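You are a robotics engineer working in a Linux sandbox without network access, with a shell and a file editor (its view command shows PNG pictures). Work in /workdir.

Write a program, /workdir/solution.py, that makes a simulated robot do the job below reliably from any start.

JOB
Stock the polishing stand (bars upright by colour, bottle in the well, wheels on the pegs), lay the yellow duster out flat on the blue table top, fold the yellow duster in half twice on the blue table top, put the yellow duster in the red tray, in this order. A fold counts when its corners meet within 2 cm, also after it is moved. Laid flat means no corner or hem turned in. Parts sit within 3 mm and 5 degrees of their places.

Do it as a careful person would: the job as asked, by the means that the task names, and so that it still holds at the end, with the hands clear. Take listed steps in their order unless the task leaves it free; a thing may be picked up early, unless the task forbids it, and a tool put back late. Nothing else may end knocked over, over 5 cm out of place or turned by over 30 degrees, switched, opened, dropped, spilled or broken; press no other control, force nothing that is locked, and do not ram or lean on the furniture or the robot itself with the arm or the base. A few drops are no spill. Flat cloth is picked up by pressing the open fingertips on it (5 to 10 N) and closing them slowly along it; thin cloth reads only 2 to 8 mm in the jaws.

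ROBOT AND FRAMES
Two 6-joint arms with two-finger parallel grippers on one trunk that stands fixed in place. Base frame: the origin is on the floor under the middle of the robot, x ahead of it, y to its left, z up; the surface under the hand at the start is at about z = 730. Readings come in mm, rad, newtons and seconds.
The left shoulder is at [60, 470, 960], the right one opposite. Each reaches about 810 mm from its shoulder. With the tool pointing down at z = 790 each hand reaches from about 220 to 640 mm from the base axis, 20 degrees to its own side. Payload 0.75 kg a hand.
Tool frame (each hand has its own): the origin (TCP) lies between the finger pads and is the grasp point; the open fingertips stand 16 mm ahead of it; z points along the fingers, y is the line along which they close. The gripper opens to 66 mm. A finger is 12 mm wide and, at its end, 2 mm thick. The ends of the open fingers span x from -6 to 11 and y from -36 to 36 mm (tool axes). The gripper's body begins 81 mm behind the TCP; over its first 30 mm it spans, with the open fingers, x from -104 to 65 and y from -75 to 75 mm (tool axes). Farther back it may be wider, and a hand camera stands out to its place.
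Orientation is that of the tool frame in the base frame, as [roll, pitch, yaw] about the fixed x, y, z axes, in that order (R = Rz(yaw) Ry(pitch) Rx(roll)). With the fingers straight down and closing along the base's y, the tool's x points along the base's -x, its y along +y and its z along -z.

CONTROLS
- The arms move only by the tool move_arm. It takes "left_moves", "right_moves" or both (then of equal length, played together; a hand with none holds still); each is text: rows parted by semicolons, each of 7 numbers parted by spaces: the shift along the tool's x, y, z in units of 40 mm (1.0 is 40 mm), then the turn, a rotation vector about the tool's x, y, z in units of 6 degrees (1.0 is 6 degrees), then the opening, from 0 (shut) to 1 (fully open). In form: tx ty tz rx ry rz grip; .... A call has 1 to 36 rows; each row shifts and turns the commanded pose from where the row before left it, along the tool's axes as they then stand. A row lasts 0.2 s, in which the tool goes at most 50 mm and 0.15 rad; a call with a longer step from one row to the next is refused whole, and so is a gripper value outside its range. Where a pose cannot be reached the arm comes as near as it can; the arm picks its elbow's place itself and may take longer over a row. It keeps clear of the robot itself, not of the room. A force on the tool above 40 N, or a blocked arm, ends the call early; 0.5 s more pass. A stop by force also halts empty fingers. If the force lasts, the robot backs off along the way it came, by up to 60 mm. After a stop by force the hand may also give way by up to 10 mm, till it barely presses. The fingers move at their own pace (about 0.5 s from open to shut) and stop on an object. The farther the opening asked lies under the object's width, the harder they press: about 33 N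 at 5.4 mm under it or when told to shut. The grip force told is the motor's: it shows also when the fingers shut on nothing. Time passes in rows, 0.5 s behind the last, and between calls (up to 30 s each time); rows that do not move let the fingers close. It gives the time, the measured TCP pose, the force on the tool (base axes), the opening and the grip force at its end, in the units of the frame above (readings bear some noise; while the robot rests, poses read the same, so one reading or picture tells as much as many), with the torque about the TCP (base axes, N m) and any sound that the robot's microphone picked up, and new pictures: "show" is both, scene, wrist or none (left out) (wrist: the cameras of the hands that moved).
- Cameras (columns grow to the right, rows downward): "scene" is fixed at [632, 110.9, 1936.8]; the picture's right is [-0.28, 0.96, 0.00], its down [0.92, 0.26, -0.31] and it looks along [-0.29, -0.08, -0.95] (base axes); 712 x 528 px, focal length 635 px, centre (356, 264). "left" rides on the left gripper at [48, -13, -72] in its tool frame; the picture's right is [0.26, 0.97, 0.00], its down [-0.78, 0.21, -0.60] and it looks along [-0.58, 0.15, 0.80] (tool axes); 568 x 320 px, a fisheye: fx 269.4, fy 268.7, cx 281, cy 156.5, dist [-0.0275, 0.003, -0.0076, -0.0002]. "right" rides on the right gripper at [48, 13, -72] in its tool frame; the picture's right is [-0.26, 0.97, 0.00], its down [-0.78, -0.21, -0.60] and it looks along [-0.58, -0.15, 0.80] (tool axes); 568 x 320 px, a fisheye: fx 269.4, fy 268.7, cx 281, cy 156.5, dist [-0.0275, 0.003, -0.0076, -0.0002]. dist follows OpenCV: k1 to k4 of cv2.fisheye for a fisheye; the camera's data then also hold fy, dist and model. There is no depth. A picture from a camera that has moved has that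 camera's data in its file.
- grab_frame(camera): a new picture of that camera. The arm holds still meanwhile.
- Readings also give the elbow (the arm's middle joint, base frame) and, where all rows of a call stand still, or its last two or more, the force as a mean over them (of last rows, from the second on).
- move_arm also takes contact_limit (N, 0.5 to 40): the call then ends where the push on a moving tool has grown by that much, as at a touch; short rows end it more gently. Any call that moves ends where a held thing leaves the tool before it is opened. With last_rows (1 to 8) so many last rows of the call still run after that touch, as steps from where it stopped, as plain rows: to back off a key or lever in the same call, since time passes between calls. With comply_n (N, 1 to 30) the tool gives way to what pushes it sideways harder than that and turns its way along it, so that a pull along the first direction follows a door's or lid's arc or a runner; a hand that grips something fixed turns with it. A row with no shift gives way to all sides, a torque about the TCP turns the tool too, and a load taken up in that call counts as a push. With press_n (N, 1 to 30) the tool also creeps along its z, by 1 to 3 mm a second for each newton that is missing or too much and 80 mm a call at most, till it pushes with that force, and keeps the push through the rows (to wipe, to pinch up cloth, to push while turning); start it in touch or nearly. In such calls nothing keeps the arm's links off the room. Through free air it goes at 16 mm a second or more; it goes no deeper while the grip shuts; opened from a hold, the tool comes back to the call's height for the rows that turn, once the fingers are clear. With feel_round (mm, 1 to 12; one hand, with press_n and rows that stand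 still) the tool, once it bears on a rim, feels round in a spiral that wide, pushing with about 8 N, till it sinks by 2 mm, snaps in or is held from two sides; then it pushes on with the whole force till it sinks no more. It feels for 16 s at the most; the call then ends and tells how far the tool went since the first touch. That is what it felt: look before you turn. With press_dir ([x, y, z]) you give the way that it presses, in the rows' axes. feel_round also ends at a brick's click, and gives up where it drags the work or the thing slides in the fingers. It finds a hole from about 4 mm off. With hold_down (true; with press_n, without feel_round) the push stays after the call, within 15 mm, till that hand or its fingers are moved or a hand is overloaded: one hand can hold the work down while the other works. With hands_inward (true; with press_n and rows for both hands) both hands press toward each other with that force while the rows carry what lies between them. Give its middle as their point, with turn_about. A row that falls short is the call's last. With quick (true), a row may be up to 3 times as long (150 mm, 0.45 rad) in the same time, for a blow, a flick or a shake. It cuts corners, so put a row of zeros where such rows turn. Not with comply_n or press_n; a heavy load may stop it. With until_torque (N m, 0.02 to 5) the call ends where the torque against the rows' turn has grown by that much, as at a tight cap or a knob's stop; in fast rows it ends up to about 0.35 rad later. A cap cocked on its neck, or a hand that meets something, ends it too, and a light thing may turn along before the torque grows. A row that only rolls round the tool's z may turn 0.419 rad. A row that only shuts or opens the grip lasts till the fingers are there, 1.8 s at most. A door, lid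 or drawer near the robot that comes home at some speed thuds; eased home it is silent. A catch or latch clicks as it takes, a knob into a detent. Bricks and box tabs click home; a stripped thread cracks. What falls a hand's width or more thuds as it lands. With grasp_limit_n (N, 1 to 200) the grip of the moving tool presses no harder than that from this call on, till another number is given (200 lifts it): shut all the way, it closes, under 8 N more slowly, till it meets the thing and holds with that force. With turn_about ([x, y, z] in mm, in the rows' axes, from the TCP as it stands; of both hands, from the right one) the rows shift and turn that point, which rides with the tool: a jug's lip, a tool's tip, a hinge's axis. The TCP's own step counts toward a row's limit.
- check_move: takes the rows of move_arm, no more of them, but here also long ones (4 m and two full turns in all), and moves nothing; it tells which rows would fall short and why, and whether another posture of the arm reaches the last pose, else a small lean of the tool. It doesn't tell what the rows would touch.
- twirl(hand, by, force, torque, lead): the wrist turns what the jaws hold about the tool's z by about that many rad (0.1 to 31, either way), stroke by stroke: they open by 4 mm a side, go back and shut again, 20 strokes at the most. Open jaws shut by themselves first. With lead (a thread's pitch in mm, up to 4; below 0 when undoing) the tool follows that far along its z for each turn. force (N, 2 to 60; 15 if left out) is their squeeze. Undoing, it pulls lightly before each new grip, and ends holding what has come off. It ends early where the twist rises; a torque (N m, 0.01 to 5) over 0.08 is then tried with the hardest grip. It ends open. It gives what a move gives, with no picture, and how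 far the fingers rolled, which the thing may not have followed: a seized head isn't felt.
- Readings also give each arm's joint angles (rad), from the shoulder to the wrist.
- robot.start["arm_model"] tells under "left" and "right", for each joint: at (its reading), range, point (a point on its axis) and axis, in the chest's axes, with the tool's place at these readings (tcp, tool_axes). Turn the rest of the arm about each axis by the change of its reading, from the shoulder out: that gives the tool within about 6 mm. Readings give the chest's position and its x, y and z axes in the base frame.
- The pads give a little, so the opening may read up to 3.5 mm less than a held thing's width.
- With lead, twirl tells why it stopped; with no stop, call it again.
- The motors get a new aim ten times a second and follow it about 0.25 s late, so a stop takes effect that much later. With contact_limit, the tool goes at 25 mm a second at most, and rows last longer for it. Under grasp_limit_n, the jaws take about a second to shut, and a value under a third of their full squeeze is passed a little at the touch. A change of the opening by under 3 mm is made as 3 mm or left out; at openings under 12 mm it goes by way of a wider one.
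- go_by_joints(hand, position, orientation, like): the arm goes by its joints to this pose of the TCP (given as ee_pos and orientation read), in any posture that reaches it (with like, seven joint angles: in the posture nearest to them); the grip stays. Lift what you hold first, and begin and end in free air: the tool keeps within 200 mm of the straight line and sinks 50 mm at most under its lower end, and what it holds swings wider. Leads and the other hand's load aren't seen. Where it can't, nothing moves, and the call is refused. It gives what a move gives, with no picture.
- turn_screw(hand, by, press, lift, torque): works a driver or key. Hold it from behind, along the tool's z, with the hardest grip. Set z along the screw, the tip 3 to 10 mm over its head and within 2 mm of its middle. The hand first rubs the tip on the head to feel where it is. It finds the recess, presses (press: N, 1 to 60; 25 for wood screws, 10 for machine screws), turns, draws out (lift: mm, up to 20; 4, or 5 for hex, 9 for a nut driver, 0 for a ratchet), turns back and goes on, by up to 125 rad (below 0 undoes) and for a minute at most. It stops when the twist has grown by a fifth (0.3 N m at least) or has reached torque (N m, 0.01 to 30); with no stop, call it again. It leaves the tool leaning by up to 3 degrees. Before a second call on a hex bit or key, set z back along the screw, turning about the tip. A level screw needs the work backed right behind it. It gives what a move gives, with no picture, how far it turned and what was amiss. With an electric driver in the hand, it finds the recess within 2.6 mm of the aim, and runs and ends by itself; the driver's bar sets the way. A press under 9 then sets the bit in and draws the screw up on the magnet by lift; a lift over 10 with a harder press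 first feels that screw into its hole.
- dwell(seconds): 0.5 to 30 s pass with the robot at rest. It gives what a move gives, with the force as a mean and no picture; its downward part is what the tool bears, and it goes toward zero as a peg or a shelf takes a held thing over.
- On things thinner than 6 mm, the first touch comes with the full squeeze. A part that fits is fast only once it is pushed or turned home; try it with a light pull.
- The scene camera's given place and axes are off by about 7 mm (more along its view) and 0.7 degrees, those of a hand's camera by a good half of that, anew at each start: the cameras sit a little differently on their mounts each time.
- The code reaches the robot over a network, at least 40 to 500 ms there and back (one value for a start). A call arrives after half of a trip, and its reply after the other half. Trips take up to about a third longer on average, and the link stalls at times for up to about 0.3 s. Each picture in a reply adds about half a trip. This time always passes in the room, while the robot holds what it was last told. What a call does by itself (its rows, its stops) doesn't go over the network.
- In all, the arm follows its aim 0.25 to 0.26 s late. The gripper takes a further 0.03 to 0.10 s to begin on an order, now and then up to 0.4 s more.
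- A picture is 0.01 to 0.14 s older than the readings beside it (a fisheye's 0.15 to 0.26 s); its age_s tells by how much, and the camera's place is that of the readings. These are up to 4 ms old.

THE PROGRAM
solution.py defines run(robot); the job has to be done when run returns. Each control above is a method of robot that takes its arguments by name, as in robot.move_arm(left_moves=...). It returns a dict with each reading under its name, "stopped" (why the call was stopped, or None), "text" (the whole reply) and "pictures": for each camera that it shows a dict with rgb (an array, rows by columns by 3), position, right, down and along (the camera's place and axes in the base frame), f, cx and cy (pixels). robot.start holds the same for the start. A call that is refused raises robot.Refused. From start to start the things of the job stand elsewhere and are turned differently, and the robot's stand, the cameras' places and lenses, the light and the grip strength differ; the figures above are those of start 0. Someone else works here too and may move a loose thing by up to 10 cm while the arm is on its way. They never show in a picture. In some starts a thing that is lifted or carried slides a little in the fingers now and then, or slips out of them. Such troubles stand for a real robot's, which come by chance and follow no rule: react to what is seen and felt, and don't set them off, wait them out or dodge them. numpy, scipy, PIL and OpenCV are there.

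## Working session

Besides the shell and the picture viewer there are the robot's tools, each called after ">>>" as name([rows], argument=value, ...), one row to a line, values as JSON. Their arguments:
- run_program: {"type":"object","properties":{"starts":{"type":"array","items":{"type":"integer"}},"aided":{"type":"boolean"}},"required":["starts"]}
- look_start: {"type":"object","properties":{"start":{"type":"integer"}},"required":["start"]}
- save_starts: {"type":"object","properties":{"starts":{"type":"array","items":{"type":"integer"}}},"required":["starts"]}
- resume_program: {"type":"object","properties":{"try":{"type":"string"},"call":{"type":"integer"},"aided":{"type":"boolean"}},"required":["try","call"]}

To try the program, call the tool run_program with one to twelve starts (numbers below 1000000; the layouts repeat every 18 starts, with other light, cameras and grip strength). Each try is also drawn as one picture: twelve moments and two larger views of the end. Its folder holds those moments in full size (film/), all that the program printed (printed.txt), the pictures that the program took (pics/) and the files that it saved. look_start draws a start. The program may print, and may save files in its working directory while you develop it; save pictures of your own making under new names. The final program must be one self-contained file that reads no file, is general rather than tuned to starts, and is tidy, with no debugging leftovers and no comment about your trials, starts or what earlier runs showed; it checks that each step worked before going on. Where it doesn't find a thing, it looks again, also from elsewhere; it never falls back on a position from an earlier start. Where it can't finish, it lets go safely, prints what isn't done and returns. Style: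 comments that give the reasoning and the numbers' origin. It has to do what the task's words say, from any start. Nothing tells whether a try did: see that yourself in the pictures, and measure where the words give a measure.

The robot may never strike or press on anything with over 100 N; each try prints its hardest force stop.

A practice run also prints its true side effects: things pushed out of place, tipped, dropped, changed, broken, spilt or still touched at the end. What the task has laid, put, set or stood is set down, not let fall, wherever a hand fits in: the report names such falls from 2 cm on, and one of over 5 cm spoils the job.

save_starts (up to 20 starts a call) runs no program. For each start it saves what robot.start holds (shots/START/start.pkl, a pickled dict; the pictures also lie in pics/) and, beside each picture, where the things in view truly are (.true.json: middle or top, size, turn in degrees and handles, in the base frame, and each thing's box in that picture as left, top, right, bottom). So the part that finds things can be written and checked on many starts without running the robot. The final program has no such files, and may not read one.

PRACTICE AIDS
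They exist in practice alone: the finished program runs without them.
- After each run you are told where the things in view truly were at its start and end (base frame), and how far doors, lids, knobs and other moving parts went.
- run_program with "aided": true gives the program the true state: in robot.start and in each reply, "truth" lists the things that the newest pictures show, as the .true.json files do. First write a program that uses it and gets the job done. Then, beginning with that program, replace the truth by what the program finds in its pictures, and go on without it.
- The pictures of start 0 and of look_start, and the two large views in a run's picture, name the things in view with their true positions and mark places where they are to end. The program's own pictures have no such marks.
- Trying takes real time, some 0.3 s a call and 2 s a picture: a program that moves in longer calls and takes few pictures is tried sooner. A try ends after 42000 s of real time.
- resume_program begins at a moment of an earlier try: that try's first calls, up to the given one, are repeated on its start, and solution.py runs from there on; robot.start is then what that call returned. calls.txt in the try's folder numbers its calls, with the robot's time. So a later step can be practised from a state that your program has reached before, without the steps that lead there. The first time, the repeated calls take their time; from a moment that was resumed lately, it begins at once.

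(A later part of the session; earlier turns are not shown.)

```bash
cd /workdir && cp -r src src_old16 && grep -n "Failed\|Refused\|self.robot\." src/*.py && sed -n '/def park/,/^$/p;/def look/,/^$/p;/def find_tray/,/^    def /p;/def calibrate/,/^    def /p' src/30_world.py src/40_parts.py
```

```text
src/00_head.py:24:class Failed(Exception):
src/10_arm.py:186:        reply = self.robot.move_arm(**texts, **options)
src/10_arm.py:204:            arm.read(self.robot.go_by_joints(hand=arm.name, position=goal.p.tolist(), like=np.insert(q * arm.senses, 2, 0).tolist(),
src/10_arm.py:206:        except self.robot.Refused:
src/30_world.py:117:        picture = self.robot.grab_frame(camera=name)["pictures"][name]
src/30_world.py:278:            raise Failed("the stand and the table were not found")
src/30_world.py:295:                raise Failed("the %s hand's camera did not find the stand" % arm.name)
src/50_stock.py:365:        raise Failed("the stand lacks: " + ", ".join(KINDS[seat.colour] for seat in self.empty_seats()))
src/70_duster.py:345:        raise Failed("the duster could not be laid out flat")
src/90_job.py:7:    except Failed as reason:
src/90_job.py:18:    except (Failed, Lost):
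src/90_job.py:28:            raise Failed("the tray was not found")
src/90_job.py:32:    except (Failed, robot.Refused) as reason:
    def look(self, arm=None):
        """A new picture from an arm's camera, or from the scene camera."""
        name = arm.name if arm else "scene"
        picture = self.robot.grab_frame(camera=name)["pictures"][name]
        read_q = arm.read_q if arm else None
        view = View(picture, self.camera_pose(arm, read_q, self.errors))
        view.arm, view.read_q = arm, read_q
        if arm:
            rows, columns = np.indices(view.clear.shape)
            view.clear = np.hypot(columns - view.lens.centre[0], rows - view.lens.centre[1]) < 265   # the lens's rim
            for body in finger_bodies(arm.width):
                view.cover(arm.pose(body), 3)
        else:
            for body in arm_bodies(self.left) + arm_bodies(self.right):
                view.cover(body, 0)
            view.cover(box_points(-240, PLATFORM_X, -590, 590, PLATFORM_Z - 60, PLATFORM_Z), 0)
        if name not in self.references:
            self.references[name] = view.table_chroma(self.over_table(view.spots(), -10))
        view.reference = self.references[name]
        return view

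    def park(self, *arms):
        """Beside the shoulders the hands hide nothing of the table from above."""
        paths = {}
        for arm in arms or self.arms:
            outward = np.sign(arm.shoulder[1])
            goal = Pose(arm.shoulder + (215, outward * 170, 10), hand_turn(outward * 20 * DEG))
            for pose in (goal, arm.pose.toward(goal, 0.5).raised(100), arm.pose.raised(100)):
                if arm.strayed:
                    note("STRAYED", arm.name)
                    self.regain_posture(arm, pose)
            if norm(arm.pose.p - goal.p) > 40:
                paths[arm] = arm.swing(goal)
        if paths and not self.play(paths):
            for arm in paths:
                was = arm.aim_R  # dbg
                arm.find_aim()
                if norm(rotvec(was @ arm.aim_R.T)) > 0.015: note("AIM", arm.name, rotvec(was @ arm.aim_R.T) * 1000)  # dbg

    def calibrate(self):
        self.park()
        if not any(self.find_table_and_stand(self.look()) for _ in range(3)):
            raise Failed("the stand and the table were not found")
        # Views of the stand that differ in heading and lean separate the joints' errors;
        # views along the table's edges carry the fit into the rest of the left arm's work space.
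        plans = {self.right: [(0, 0), (50, 10), (-45, 0), (80, 25), (10, -20), (25, 30)],
                 self.left: [(-55, 20), (-85, 30), (-30, 35), (-110, 20), (-65, 40)]}
        for arm, turns in plans.items():
            views, seen = [], 0
            for yaw, lean in turns:
                pose = self.viewpoint(arm, self.stand.p, yaw * DEG, lean * DEG)
                if pose is None or seen == 4:
                    continue
                self.play({arm: arm.swing(pose)})
                views.append(self.look(arm))
                if self.sight_stand(views[-1], 2.4 * DEG if seen else 8.8 * DEG):
                    seen += 1
                    self.adjust()
            if not seen:
                raise Failed("the %s hand's camera did not find the stand" % arm.name)
            for spot, yaw in (((-170, -50), -130), ((-150, 330), 70)) if arm is self.left else (((-170, -250), 120),):
                pose = self.viewpoint(arm, self.table((*spot, 0)), yaw * DEG, 0.0)
                if pose is not None:
                    self.play({arm: arm.swing(pose)})
                    views.append(self.look(arm))
            self.park(arm)
            self.sight_fingers(views)
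            earlier = list(self.sightings)
            for reach in (8, 4, 2):
                self.sightings = list(earlier)
                for view in views:
                    self.sight_table(view, reach)
                self.adjust(max(0.6, reach / 4))
        self.sightings = []             # their pictures take much memory
        off = (self.blue_middle(self.look()) or self.table.p)[0] - self.table.p[0]
        if abs(off) > 16:               # then the platform's edge was taken for the table's
            self.errors["table"][0] += off
note = cloth_truth = checkpoint = spy_corner = lambda *words: None  # dbg
# ---------------------------------------------------------------- finding the parts

def lathed(*profile):
    return np.vstack([ring(radius, z, 20) for radius, z in profile])


# Each kind about its middle, own z up as it is to stand. `coloured` leaves out the bottle's white cap.
SHAPES = {"bar": box_points(-11, 11, -17, 17, -36, 36),
          "bottle": lathed((16, -40), (16, 12), (9, 40)),
          "wheel": lathed((25, -9), (25, 9))}
COLOURED = dict(SHAPES, bottle=lathed((16, -40), (16, 12), (14, 19), (9, 26)))
TRAY_HALF, TRAY_RIM, TRAY_FLOOR = 105.0, 25.0, 4.0
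TRAY = box_points(-TRAY_HALF, TRAY_HALF, -TRAY_HALF, TRAY_HALF, 0, TRAY_RIM)
KINDS = {"blue": "bar", "green": "bar", "brown": "bar", "red": "bottle", "grey": "wheel"}
# The ways a kind can rest on the table: upright first, then as it may lie after a fall.
ON_SIDE = rot_y(np.pi / 2)
STANCES = {"bar": [np.eye(3), ON_SIDE, ON_SIDE @ rot_z(np.pi / 2)], "bottle": [np.eye(3), ON_SIDE],
           "wheel": [np.eye(3)]}


def resting(kind, x, y, yaw=0.0, stance=np.eye(3), floor=0.0):
    return Pose(at((x, y), floor - (SHAPES[kind] @ stance[2]).min()), rot_z(yaw) @ stance)


def drum_edges(radius, low, high, eye, rims):
    """The two sides of a cylinder about z, and what shows from `eye` of the rims at these heights."""
    edges = []
    for z in rims:
        rim = edge_ring((0, 0, z), radius, ANY, -1, int(2.5 * radius))
        end_shows = eye[2] > high if z == high else eye[2] < low
        edges.append(rim[end_shows | (np.sum(rim[:, 3:6] * (eye - rim[:, :3]), 1) > 0)])
    if norm(eye[:2]) > 1.3 * radius:
        for side in (-1, 1):
            out = rot_z(np.arctan2(eye[1], eye[0]) + side * np.arccos(radius / norm(eye[:2])))[:, 0]
            edges.append(edge_line(radius * out + low * UP, radius * out + high * UP, out, ANY, 2.0))
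    return edges


def part_edges(kind, eye):
    """The edges of a part that show from `eye`, in its own frame."""
    if kind == "wheel":
        face = 9.0 * np.sign(eye[2])
        return np.vstack(drum_edges(25.0, -9, 9, eye, (-9, 9)) + [edge_ring((0, 0, face), 5.5, ANY, 1, 24)])
    if kind == "bottle":
        return np.vstack(drum_edges(16.0, -40, 12, eye, [-40]) + drum_edges(8.7, 27, 40, eye, [40]))
    half, edges = np.diag(SHAPES[kind].max(0)), []
    for k, a, b in itertools.product(range(3), (-1, 1), (-1, 1)):
        faces = a * half[k - 1], b * half[k - 2]
        if any((eye - face) @ face > 0 for face in faces):
            edges.append(edge_line(sum(faces) - half[k], sum(faces) + half[k], unit(faces[0]), ANY, 2.0))
    return np.vstack(edges)


def sharpened(view, kind, pose_of, spread, reaches=(5, 3, 2)):
    """The pose pose_of(x) at which a part's edges lie on the picture's, and the share of them that do."""
    x, hits, sought = fit_edges(view, lambda eye: part_edges(kind, eye.p), lambda x: pose_of(x).inv() * view.pose,
                                spread, reaches)
    return pose_of(x), hits / max(sought, 30)


class Part:
    def __init__(self, colour, pose, match=1.0):
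    def find_tray(self, view):
        """The tray is the one large red thing on the table. True if it is found."""
        for blob, area in patches(view, "red", self.over_table(view.spots(), 10)):
            if area > 15000:
                outline, (x, y, _) = Outline(view, blob), view.lift(mask_pixels(blob).mean(0), 10)
                fits = [outline.fit(TRAY, lambda v: on_table(x + v[0], y + v[1], yaw + v[2]), (40, 40, 1.0))
                        for yaw in (0.0, 45 * DEG)]
                best = max(fits, key=lambda pose: outline.match(pose(TRAY)))
                if outline.match(best(TRAY)) > 0.85:
                    self.tray = on_table(*best.p[:2], wrap(best.yaw, np.pi / 2))
                    return True
        return False

    def on_stand(self, points, margin=0.0):
```

```bash
cd /workdir && python3 - <<'E'
import re
def sub(f,a,b):
    s=open(f).read(); assert s.count(a)==1,(f,a,s.count(a)); open(f,'w').write(s.replace(a,b))
sub('src/00_head.py','import itertools\n','import itertools\nfrom contextlib import suppress\n')
sub('src/10_arm.py','''        reply = self.robot.move_arm(**texts, **options)
''','''        try:
            reply = self.robot.move_arm(**texts, **options)
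        except self.robot.Refused as reason:
            raise Failed("a move was refused: %s" % reason)
''')
sub('src/60_hands.py','class Lost(Exception):\n    """A hand did not get the duster, or no longer has it."""\n',
 'class Lost(Failed):\n    """The duster is out of sight, or a hand did not get it, or no longer has it."""\n\n    def __str__(self):\n        return "it was lost from sight or from the hand"\n')
sub('src/70_duster.py','''        try:
            if holding(arm) and tips(arm)[2] > TABLE_Z + 60:''','''        with suppress(Failed):
            if holding(arm) and tips(arm)[2] > TABLE_Z + 60:''')
sub('src/70_duster.py','''        except Lost:
            pass
''','')
sub('src/70_duster.py','''            except Lost:
                done += "!"
                note("LOST", done, [l.split(", in ")[1] for l in traceback.format_exc().split("\\n") if ", in " in l][1:])
''','''            except Failed:
                done += "!"
''')
sub('src/70_duster.py','raise Failed("the duster could not be laid out flat")','raise Failed("it would not come to lie flat, or not fold neatly")')
s=open('src/80_fold.py').read()
i=s.index('    def in_tray(')
s=s[:i]+'''    def is_flat(self, cloth):
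        return cloth.flat(BLUNT + 4)

    def is_strip(self, cloth):
        return cloth.folded(SIDE) and abs(self.overhang(cloth) - OVERHANG) < 21

    def is_packet(self, cloth):
        return cloth.folded(HALF)

    def is_stowed(self, cloth):
        return self.is_packet(cloth) and np.abs((cloth.outline - self.tray.p[:2]) @ self.tray.R[:2, :2]).max() < TRAY_HALF

    def fold_and_stow(self, cloth):
        """Take the flat duster through both folds and into the tray. False if it has to be spread anew."""
        # Each step, the height at which the outline then lies, and the tests for the states before and after it.
        for step, height, unchanged, worked in ((self.fold_first, 2 * LAYER, self.is_flat, self.is_strip),
                                                (self.fold_second, 3 * LAYER, self.is_strip, self.is_packet),
                                                (self.into_tray, 3 * LAYER + TRAY_FLOOR, self.is_packet, self.is_stowed)):
            for _ in range(4):
                with suppress(Failed):  # the picture tells what has come of it
                    step(cloth)
                self.release()
                cloth = self.duster(height)
                report(self, step.__name__, cloth, worked(cloth))  # dbg
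                if worked(cloth) or not unchanged(cloth):
                    break
            if not worked(cloth):
                return False
        return True
'''
open('src/80_fold.py','w').write(s)
sub('src/80_fold.py','''and ends 2 mm far, since the end creeps back as it is let go.
        radius, goal = HALF - depth - 2, at(hinge - (HALF - depth + 2) * left, 20)''','''and ends 1 mm far, since the end creeps back as it is let go.
        radius, goal = HALF - depth - 2, at(hinge - (HALF - depth + 1) * left, 20)''')
open('src/90_job.py','w').write('''# ---------------------------------------------------------------- the job

class Worker(Folder):

    def survey(self):
        self.calibrate()
        if not any(self.find_tray(self.look()) for _ in range(3)):
            raise Failed("the tray was not found")

    def see_to_duster(self):
        """Spread, fold and stow the duster, anew if a fold comes out untidy."""
        while not self.fold_and_stow(self.spread()):
            print("The duster came out untidy, and is spread anew.")

    def give_up(self):
        """Set down whatever the hands hold, and take them out of the way."""
        for arm in self.arms:
            if arm.opening == 0 and arm.width >= 16:        # a part; it ends 60 mm at most under the fingertips
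                self.go(arm, arm.pose.raised(min(0.0, TABLE_Z + FLIGHT - tips(arm)[2])), speed=10)
                for _ in range(2):
                    self.press(arm, 4, FLIGHT / 2)
                self.hold_still({arm: FULL_OPEN}, 3)
                self.go(arm, hovering(arm.pose, FLIGHT), speed=10)
        self.release()

    def attempt(self, work, words):
        """Do a part of the job. If that fails, let go and say so."""
        try:
            work()
        except Failed as reason:
            print("Not done: %s (%s)." % (words, reason))
            with suppress(Failed):
                self.give_up()
            return False
        return True


def run(robot):
    worker = Worker(robot)
    if worker.attempt(worker.survey, "the whole job"):
        stocked = worker.attempt(worker.stock, "stocking the stand")
        worker.attempt(worker.see_to_duster, "folding the duster and putting it in the tray")
        if stocked:                     # the duster has been swung about beside the stand, so that is checked once more
            worker.attempt(worker.stock, "stocking the stand")
''')
sub('src/50_stock.py','raise Failed("the stand lacks: " + ','raise Failed("it lacks: " + ')
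s=open('dev/debug.py').read()
s+='''def _failed_init(self, *a):
    Exception.__init__(self, *a); note('LOST', a, [f.name for f in traceback.extract_stack()[-6:-1]])
Failed.__init__ = _failed_init
'''
open('dev/debug.py','w').write(s)
open('dev/main_f.py','w').write('''import resource
LIMIT = 55 * 60
_next = Spreader.next_move
class Timeout(Exception): pass
def _limited(self, *a):
    if time.time() - _STATE['w0'] > LIMIT: raise Timeout
    return _next(self, *a)
Spreader.next_move = _limited
_run, _attempt = run, Worker.attempt
def _noted(self, work, words):
    ok = _attempt(self, work, words); note('DONE' if ok else 'UNDONE', words); checkpoint(self)
    return ok
Worker.attempt = _noted
def run(robot):
    try:
        _run(Spy(robot))
    except Exception:
        note(traceback.format_exc())
''')
E
grep -n "def survey" dev/folds.py dev/exp.py; sed -n '/^def survey/,/^def /p;/^def wpeek/,/^def /p;/^def layers/,/^def /p' dev/folds.py dev/exp.py; grep -n "def survey\|def attempt\|def give_up" src/*
```

```text
dev/folds.py:9:def survey(w, cloth, tag='', high=110):
def survey(w, cloth, tag='', high=110):
    middle, ahead, size = cloth.frame(); a = w.left; ns = []
    for k, (x, y) in enumerate(((45, 15), (45, -20), (45, -55))):
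        pose = tips_at(at(middle + x * ahead + y * left_of(ahead), high), angle_of(ahead), -0 * DEG)
        w.fly(a, pose, opening=66) if not k else w.go(a, pose)
        ns.append(w.look(a).number)
    note('SURVEY', tag, ns)
def tc(w, tag):
def layers(w):
    """the corners of layers 2-4 less that of layer 1"""
    t = true(w, 'yellow duster')
    if not t or not hasattr(w, 'order'): return ''
    c = np.array(t[0]['own_corners'])[w.order]
    return ' '.join(','.join('%d' % round(x) for x in d) for d in c[1:] - c[0]) + ' top %d' % (t[0]['top_z'] - 730)
def wpeek(w, tag):
def wpeek(w, tag):
    n = w.look(w.left).number; a = w.left
    note('W', tag, n, 'jaws %.1f' % a.width, 'low %.1f' % (a.pose(PINCH + [(0, a.width / 2, 0), (0, -a.width / 2, 0)])[:, 2].min() - 730), layers(w))
_f1 = Folder.fold_first
def _ordered(w, cloth):
src/90_job.py:5:    def survey(self):
src/90_job.py:15:    def give_up(self):
src/90_job.py:26:    def attempt(self, work, words):
```

```bash
cd /workdir && python3 - <<'E'
def sub(f,a,b):
    s=open(f).read(); assert s.count(a)==1,(f,a,s.count(a)); open(f,'w').write(s.replace(a,b))
sub('src/80_fold.py','''    def fold_second(self, cloth):
''','''    def drift(self, end, way):
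        """How far the strip's end, last seen at `end`, has since been drawn along `way`; nil if a hand hides it."""
        cloth = cloth_in(self.look(), 2 * LAYER)
        offsets = cloth.outline[cloth.free] - end if cloth else np.zeros((0, 2))
        shifts = offsets[(np.abs(cross(offsets, way)) < 40) & (np.abs(offsets @ way) < 20)] @ way
        note("drift", len(shifts), float(np.median(shifts)) if len(shifts) else 0, np.round(np.array(true(self, "yellow duster")[0]["own_corners"])[self.order] - (0, 0, 730)).astype(int).tolist() if true(self, "yellow duster") else "")
        return (np.median(shifts) if len(shifts) > 25 else 0.0) * way

    def fold_second(self, cloth):
''')
sub('src/80_fold.py','''        held = tips(arm)[:2]
        depth,''','''        held, right = tips(arm)[:2], right + self.drift(right, left)
        depth,''')
sub('src/80_fold.py','''        self.bear({arm: gliding(arm, stations + [(goal, heading / DEG, 0, -last)], 14)})
''','''        stations.append((goal, heading / DEG, 0, -last))
        self.bear({arm: gliding(arm, stations[:4], 14)})
        drift = np.r_[self.drift(right, left), 0]
        self.bear({arm: gliding(arm, [(point + drift, *angles) for point, *angles in stations[4:]], 14)})
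''')
sub('src/70_duster.py','moves_left = 90 ','moves_left = 60 ')
E
sed -n '/^_f1 = /,/^Folder.fold_first/p' dev/folds.py; cat dev/t95.py | head -40; python3 build.py && python3 -m pyflakes solution.py 2>&1 | head; ./b.sh main_f && python3 -c "
import sys; sys.path.insert(0,'/workdir'); import os; os.chdir('/tmp'); import solution"
```

```text
_f1 = Folder.fold_first
def _ordered(w, cloth):
    t = true(w, 'yellow duster')
    if t:
        m, a, _ = cloth.frame(); loc = (np.array(t[0]['own_corners'])[:, :2] - m) @ np.array([a, left_of(a)]).T
        w.order = [np.argmax(loc @ s) for s in ((-1, -1), (1, -1), (1, 1), (-1, 1))]
    _f1(w, cloth)
Folder.fold_first = _ordered
from dry import *
lib.peek=lambda *a:None
for T in ((493,230),(493,80),(442,30),(442,130),(393,30),(393,80)):
    print('T',T); d=np.array([T[0]-493,T[1]-230,0.])
    def world():
        w=restore('/workdir/runs/162_start89/ck360.pkl'); w.given['table']=w.given['table']+d; w.given['stand']=w.given['stand']+d; w.tray=w.tray.moved(d)
        for p in w.seated: p.__init__(p.colour,p.pose.moved(d))
        def send(rows,o):
            for a in rows: a.width=a.opening=2.5
        w.send=send; play=w.play; w.worst=[]
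        def p2(paths,openings=None,**o):
            cols=w.obstacles()
            for a,path in paths.items():
                ws=np.resize(np.atleast_1d((openings or {}).get(a,a.opening)),len(path))
                w.worst.append('%s%d/%.2f'%(a.name[0],min(cols.clearance(p(hand_points(x))) for p,x in zip(path,ws)),min(a.room(p) for p in path)))
            return play(paths,openings,**o)
        w.play=p2
        return w
    def view(n,s,h):
        v=load('/workdir/runs/162_start89/v%d.pkl'%n); v.pose=v.pose.moved(s); return cloth_in(v,h)
    w=world(); b0=restore('/workdir/runs/162_start89/ck360.pkl').bed
    w.fold_first(view(360,np.r_[w.bed-b0-(6,4),0],2)); print('  F1',' '.join(w.worst))
    s=np.array([max(317,T[0]-143)-350,d[1],0])
    w=world(); w.fold_second(view(380,s,5)); print('  F2',' '.join(w.worst))
    w=world(); w.into_tray(view(397,s,7.5)); print('  TR',' '.join(w.worst))
python3.13: No module named pyflakes
```

```bash
cd /workdir/dev && cat dry.py | head -40; cat > t112.py <<'E'
"""near corners of open sheets: height against what the scene picture shows"""
from dry import *
import glob,re,pickle
rows=[]; tiles=[]
for d in sorted(glob.glob('/workdir/runs/16[3-6]_*')+glob.glob('/workdir/runs/142_*')+glob.glob('/workdir/runs/124_*')):
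    for l in open(d+'/out.txt'):
        if not l.rstrip().endswith('] FLAT'): continue
        f=d+'/v%03d.pkl'%int(l[1:].split()[0])
        try: v=load(f)
        except Exception as e: continue
        c=cloth_in(v); a=np.array([t for t in pickle.load(open(f,'rb'))['truth'] if t['name']=='yellow duster'][0]['own_corners'])-(0,0,730)
        z=a[np.argmax((a[:,:2]-a[:,:2].mean(0))@(-1,1)),2]
        q=c.quad(); k=np.argmax((q-q.mean(0))@(-1,1)); e1,e2=unit(q[k-1]-q[k]),unit(q[k-3]-q[k])
        g=np.array([[[*(q[k]+i*e1+j*e2),732] for j in np.arange(-10,60,.7)] for i in np.arange(-10,60,.7)])
        im=v.colours(v.project(g.reshape(-1,3))).reshape(100,100,3)
        im=cv2.resize(im.clip(0,255).astype(np.uint8),(130,130)); cv2.putText(im,'%d s%.0f'%(z,c.shortfalls()[k]),(50,120),0,.5,(0,0,0),1)
        tiles.append((z,im))
tiles=[t for z,t in sorted(tiles,key=lambda p:p[0])]
tiles+=[tiles[0]*0]*(-len(tiles)%12)
cv2.imwrite('/workdir/v/a.png',np.vstack([np.hstack(tiles[i:i+12]) for i in range(0,len(tiles),12)])[...,::-1])
E
time python3 t112.py
```

```text
"""dry run helpers: restore a checkpoint with a fake robot that follows paths exactly"""
from off import *
import types
def restore(path):
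    w=Folder.__new__(Folder); w.left=Arm.__new__(Arm); w.right=Arm.__new__(Arm); w.arms=(w.left,w.right); w.sightings=[]
    class U(pickle.Unpickler):
        def persistent_load(s,i): return Pose(i[1],i[2]) if i[0]=='Pose' else getattr(w,i[1]) if i[0]=='Arm' else Part(i[1],Pose(i[2],i[3])) if i[0]=='Part' else None
    d=U(open(path,'rb')).load(); w.__dict__.update(d['w'])
    for k,v in d['arms'].items(): getattr(w,k).__dict__.update(v)
    for a in w.arms: a.senses = np.where([1, 0, 0, 1, 0, 1], -np.sign(a.shoulder[1]), 1); a.strayed = False
    w.truth=d['truth']; w.log=[]
    def play(paths,openings=None,pressing=False,**o):
        for arm,path in paths.items():
            qs=np.array([arm.q]+[arm.solve(p) for p in path]); jump=np.abs(np.diff(qs,axis=0)).max()
            if jump>0.5: print('   JUMP',arm.name,jump.round(2))
            arm.read_q=arm.solve(path[-1])-arm.offset
            if openings and arm in openings: arm.width=arm.opening=max(2.5,np.atleast_1d(openings[arm])[-1])
        w.log.append(paths)
    def still(openings,rows=1,**o):
        for arm,v in openings.items(): arm.width=arm.opening=max(2.5,np.atleast_1d(v)[-1])
    w.play=play; w.hold_still=still; w.press=lambda arm,f,way: play({arm:[arm.pose.raised(-9)]})
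    return w
def note(*a):
    if a[0] not in ('pressed','pinched') or (a[0]=='pressed' and VERB): print('  ',*[('%.2f'%x if isinstance(x,float) else x) for x in a])
VERB=False
lib.note=note
import traceback; lib.traceback=traceback
real	0m17.471s
user	0m16.099s
sys	0m0.351s
```

View /workdir/v/a.png

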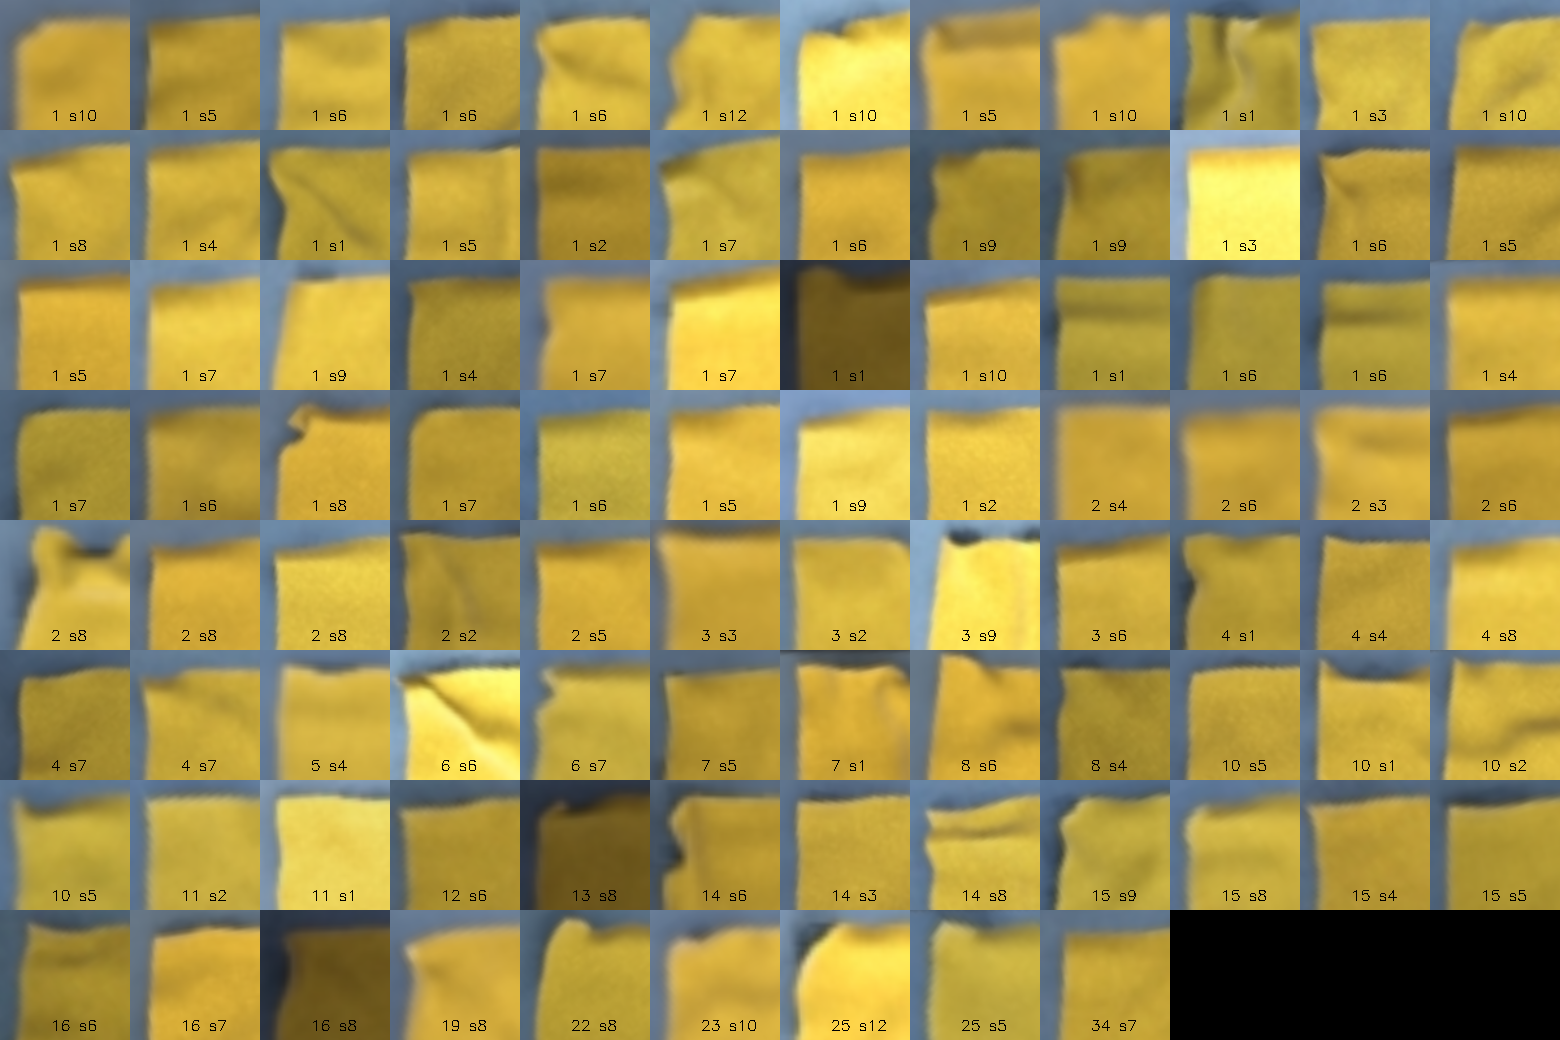

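```bash
cd /workdir && sed -n '/def viewpoint/,/^$/p' src/30_world.py; cat >> dev/main_f.py <<'E'
def corner_views(w, corner, out, tag):
    a = w.left; ns = []
    for yaw, lean in ((0, 0), (0, 12), (0, 24), (0, 36), (0, -12), (40, 0), (-40, 0)):
        pose = w.viewpoint(a, at(corner, 0), bearing(a, corner) + yaw * DEG, lean * DEG, 175)
        poses = [pose.moved(np.r_[s * out, 0]) for s in (-55, 0, 55)] if pose else []
        if poses and min(map(a.room, poses)) > 0.02 and min(w.obstacles().clearance(p(hand_points(66))) for p in poses) > 10:
            for k, p in enumerate(poses):
                w.fly(a, p, opening=66) if not k else w.go(a, p)
                ns.append(w.look(a).number)
            break
    note('CORNER', tag, ns, list(map(float, corner.round(1))), list(map(float, out.round(3))))
_f1b = Folder.fold_first
def _with_views(w, cloth):
    q = cloth.quad(); m = q.mean(0); c = q[np.argmax((q - m) @ (-1, 1))]
    corner_views(w, c, unit(c - m), 'flat')
    _f1b(w, cloth)
_with_views.__name__ = 'fold_first'
Folder.fold_first = _with_views
_report = report
def report(w, tag, cloth, ok=None):
    _report(w, tag, cloth, ok)
    if tag != 'fold_first' and cloth.frame()[2].max() < 175:
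        q = cloth.quad(); m = q.mean(0); c = q[np.argmax((q - m) @ (1, -1))]
        corner_views(w, c, unit(c - m), tag); w.park()
E
./b.sh main_f && cd /tmp && python3 -c "
import sys; sys.path.insert(0,'/workdir'); import solution"; cd /workdir
```

```text
    def viewpoint(self, arm, target, yaw, lean, lowest=150.0):
        """The nearest pose in reach whose camera has `target` in the free part of its picture."""
        R = hand_turn(yaw, lean)
        sight = R @ unit(np.array([-0.4, -0.08 * np.sign(self.given[arm.name].p[1]), 0.92]))
        for distance in range(150, 560, 20):
            pose = Pose(target - distance * sight - R @ self.given[arm.name].p, R)
            if (pose.p[2] > TABLE_Z + lowest and arm.room(pose) > 0.03 and pose.p[0] > PLATFORM_X + 60
                    and pose.p[0] < self.table.p[0] + TABLE_HALF[0] - 150):
                return pose
        return None
```

```bash
cd /workdir && sed -i 's/lean \* DEG, 175)/lean * DEG, 110)/' dev/main_f.py && ./b.sh main_f && rm -rf runs/0[0-9][0-9]_* 2>/dev/null --one-file-system --interactive=never --help >/dev/null; df -h . | tail -1; ls runs | wc -l
```

```text
/dev/vda        252G   19G   64G  23% /
313
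```

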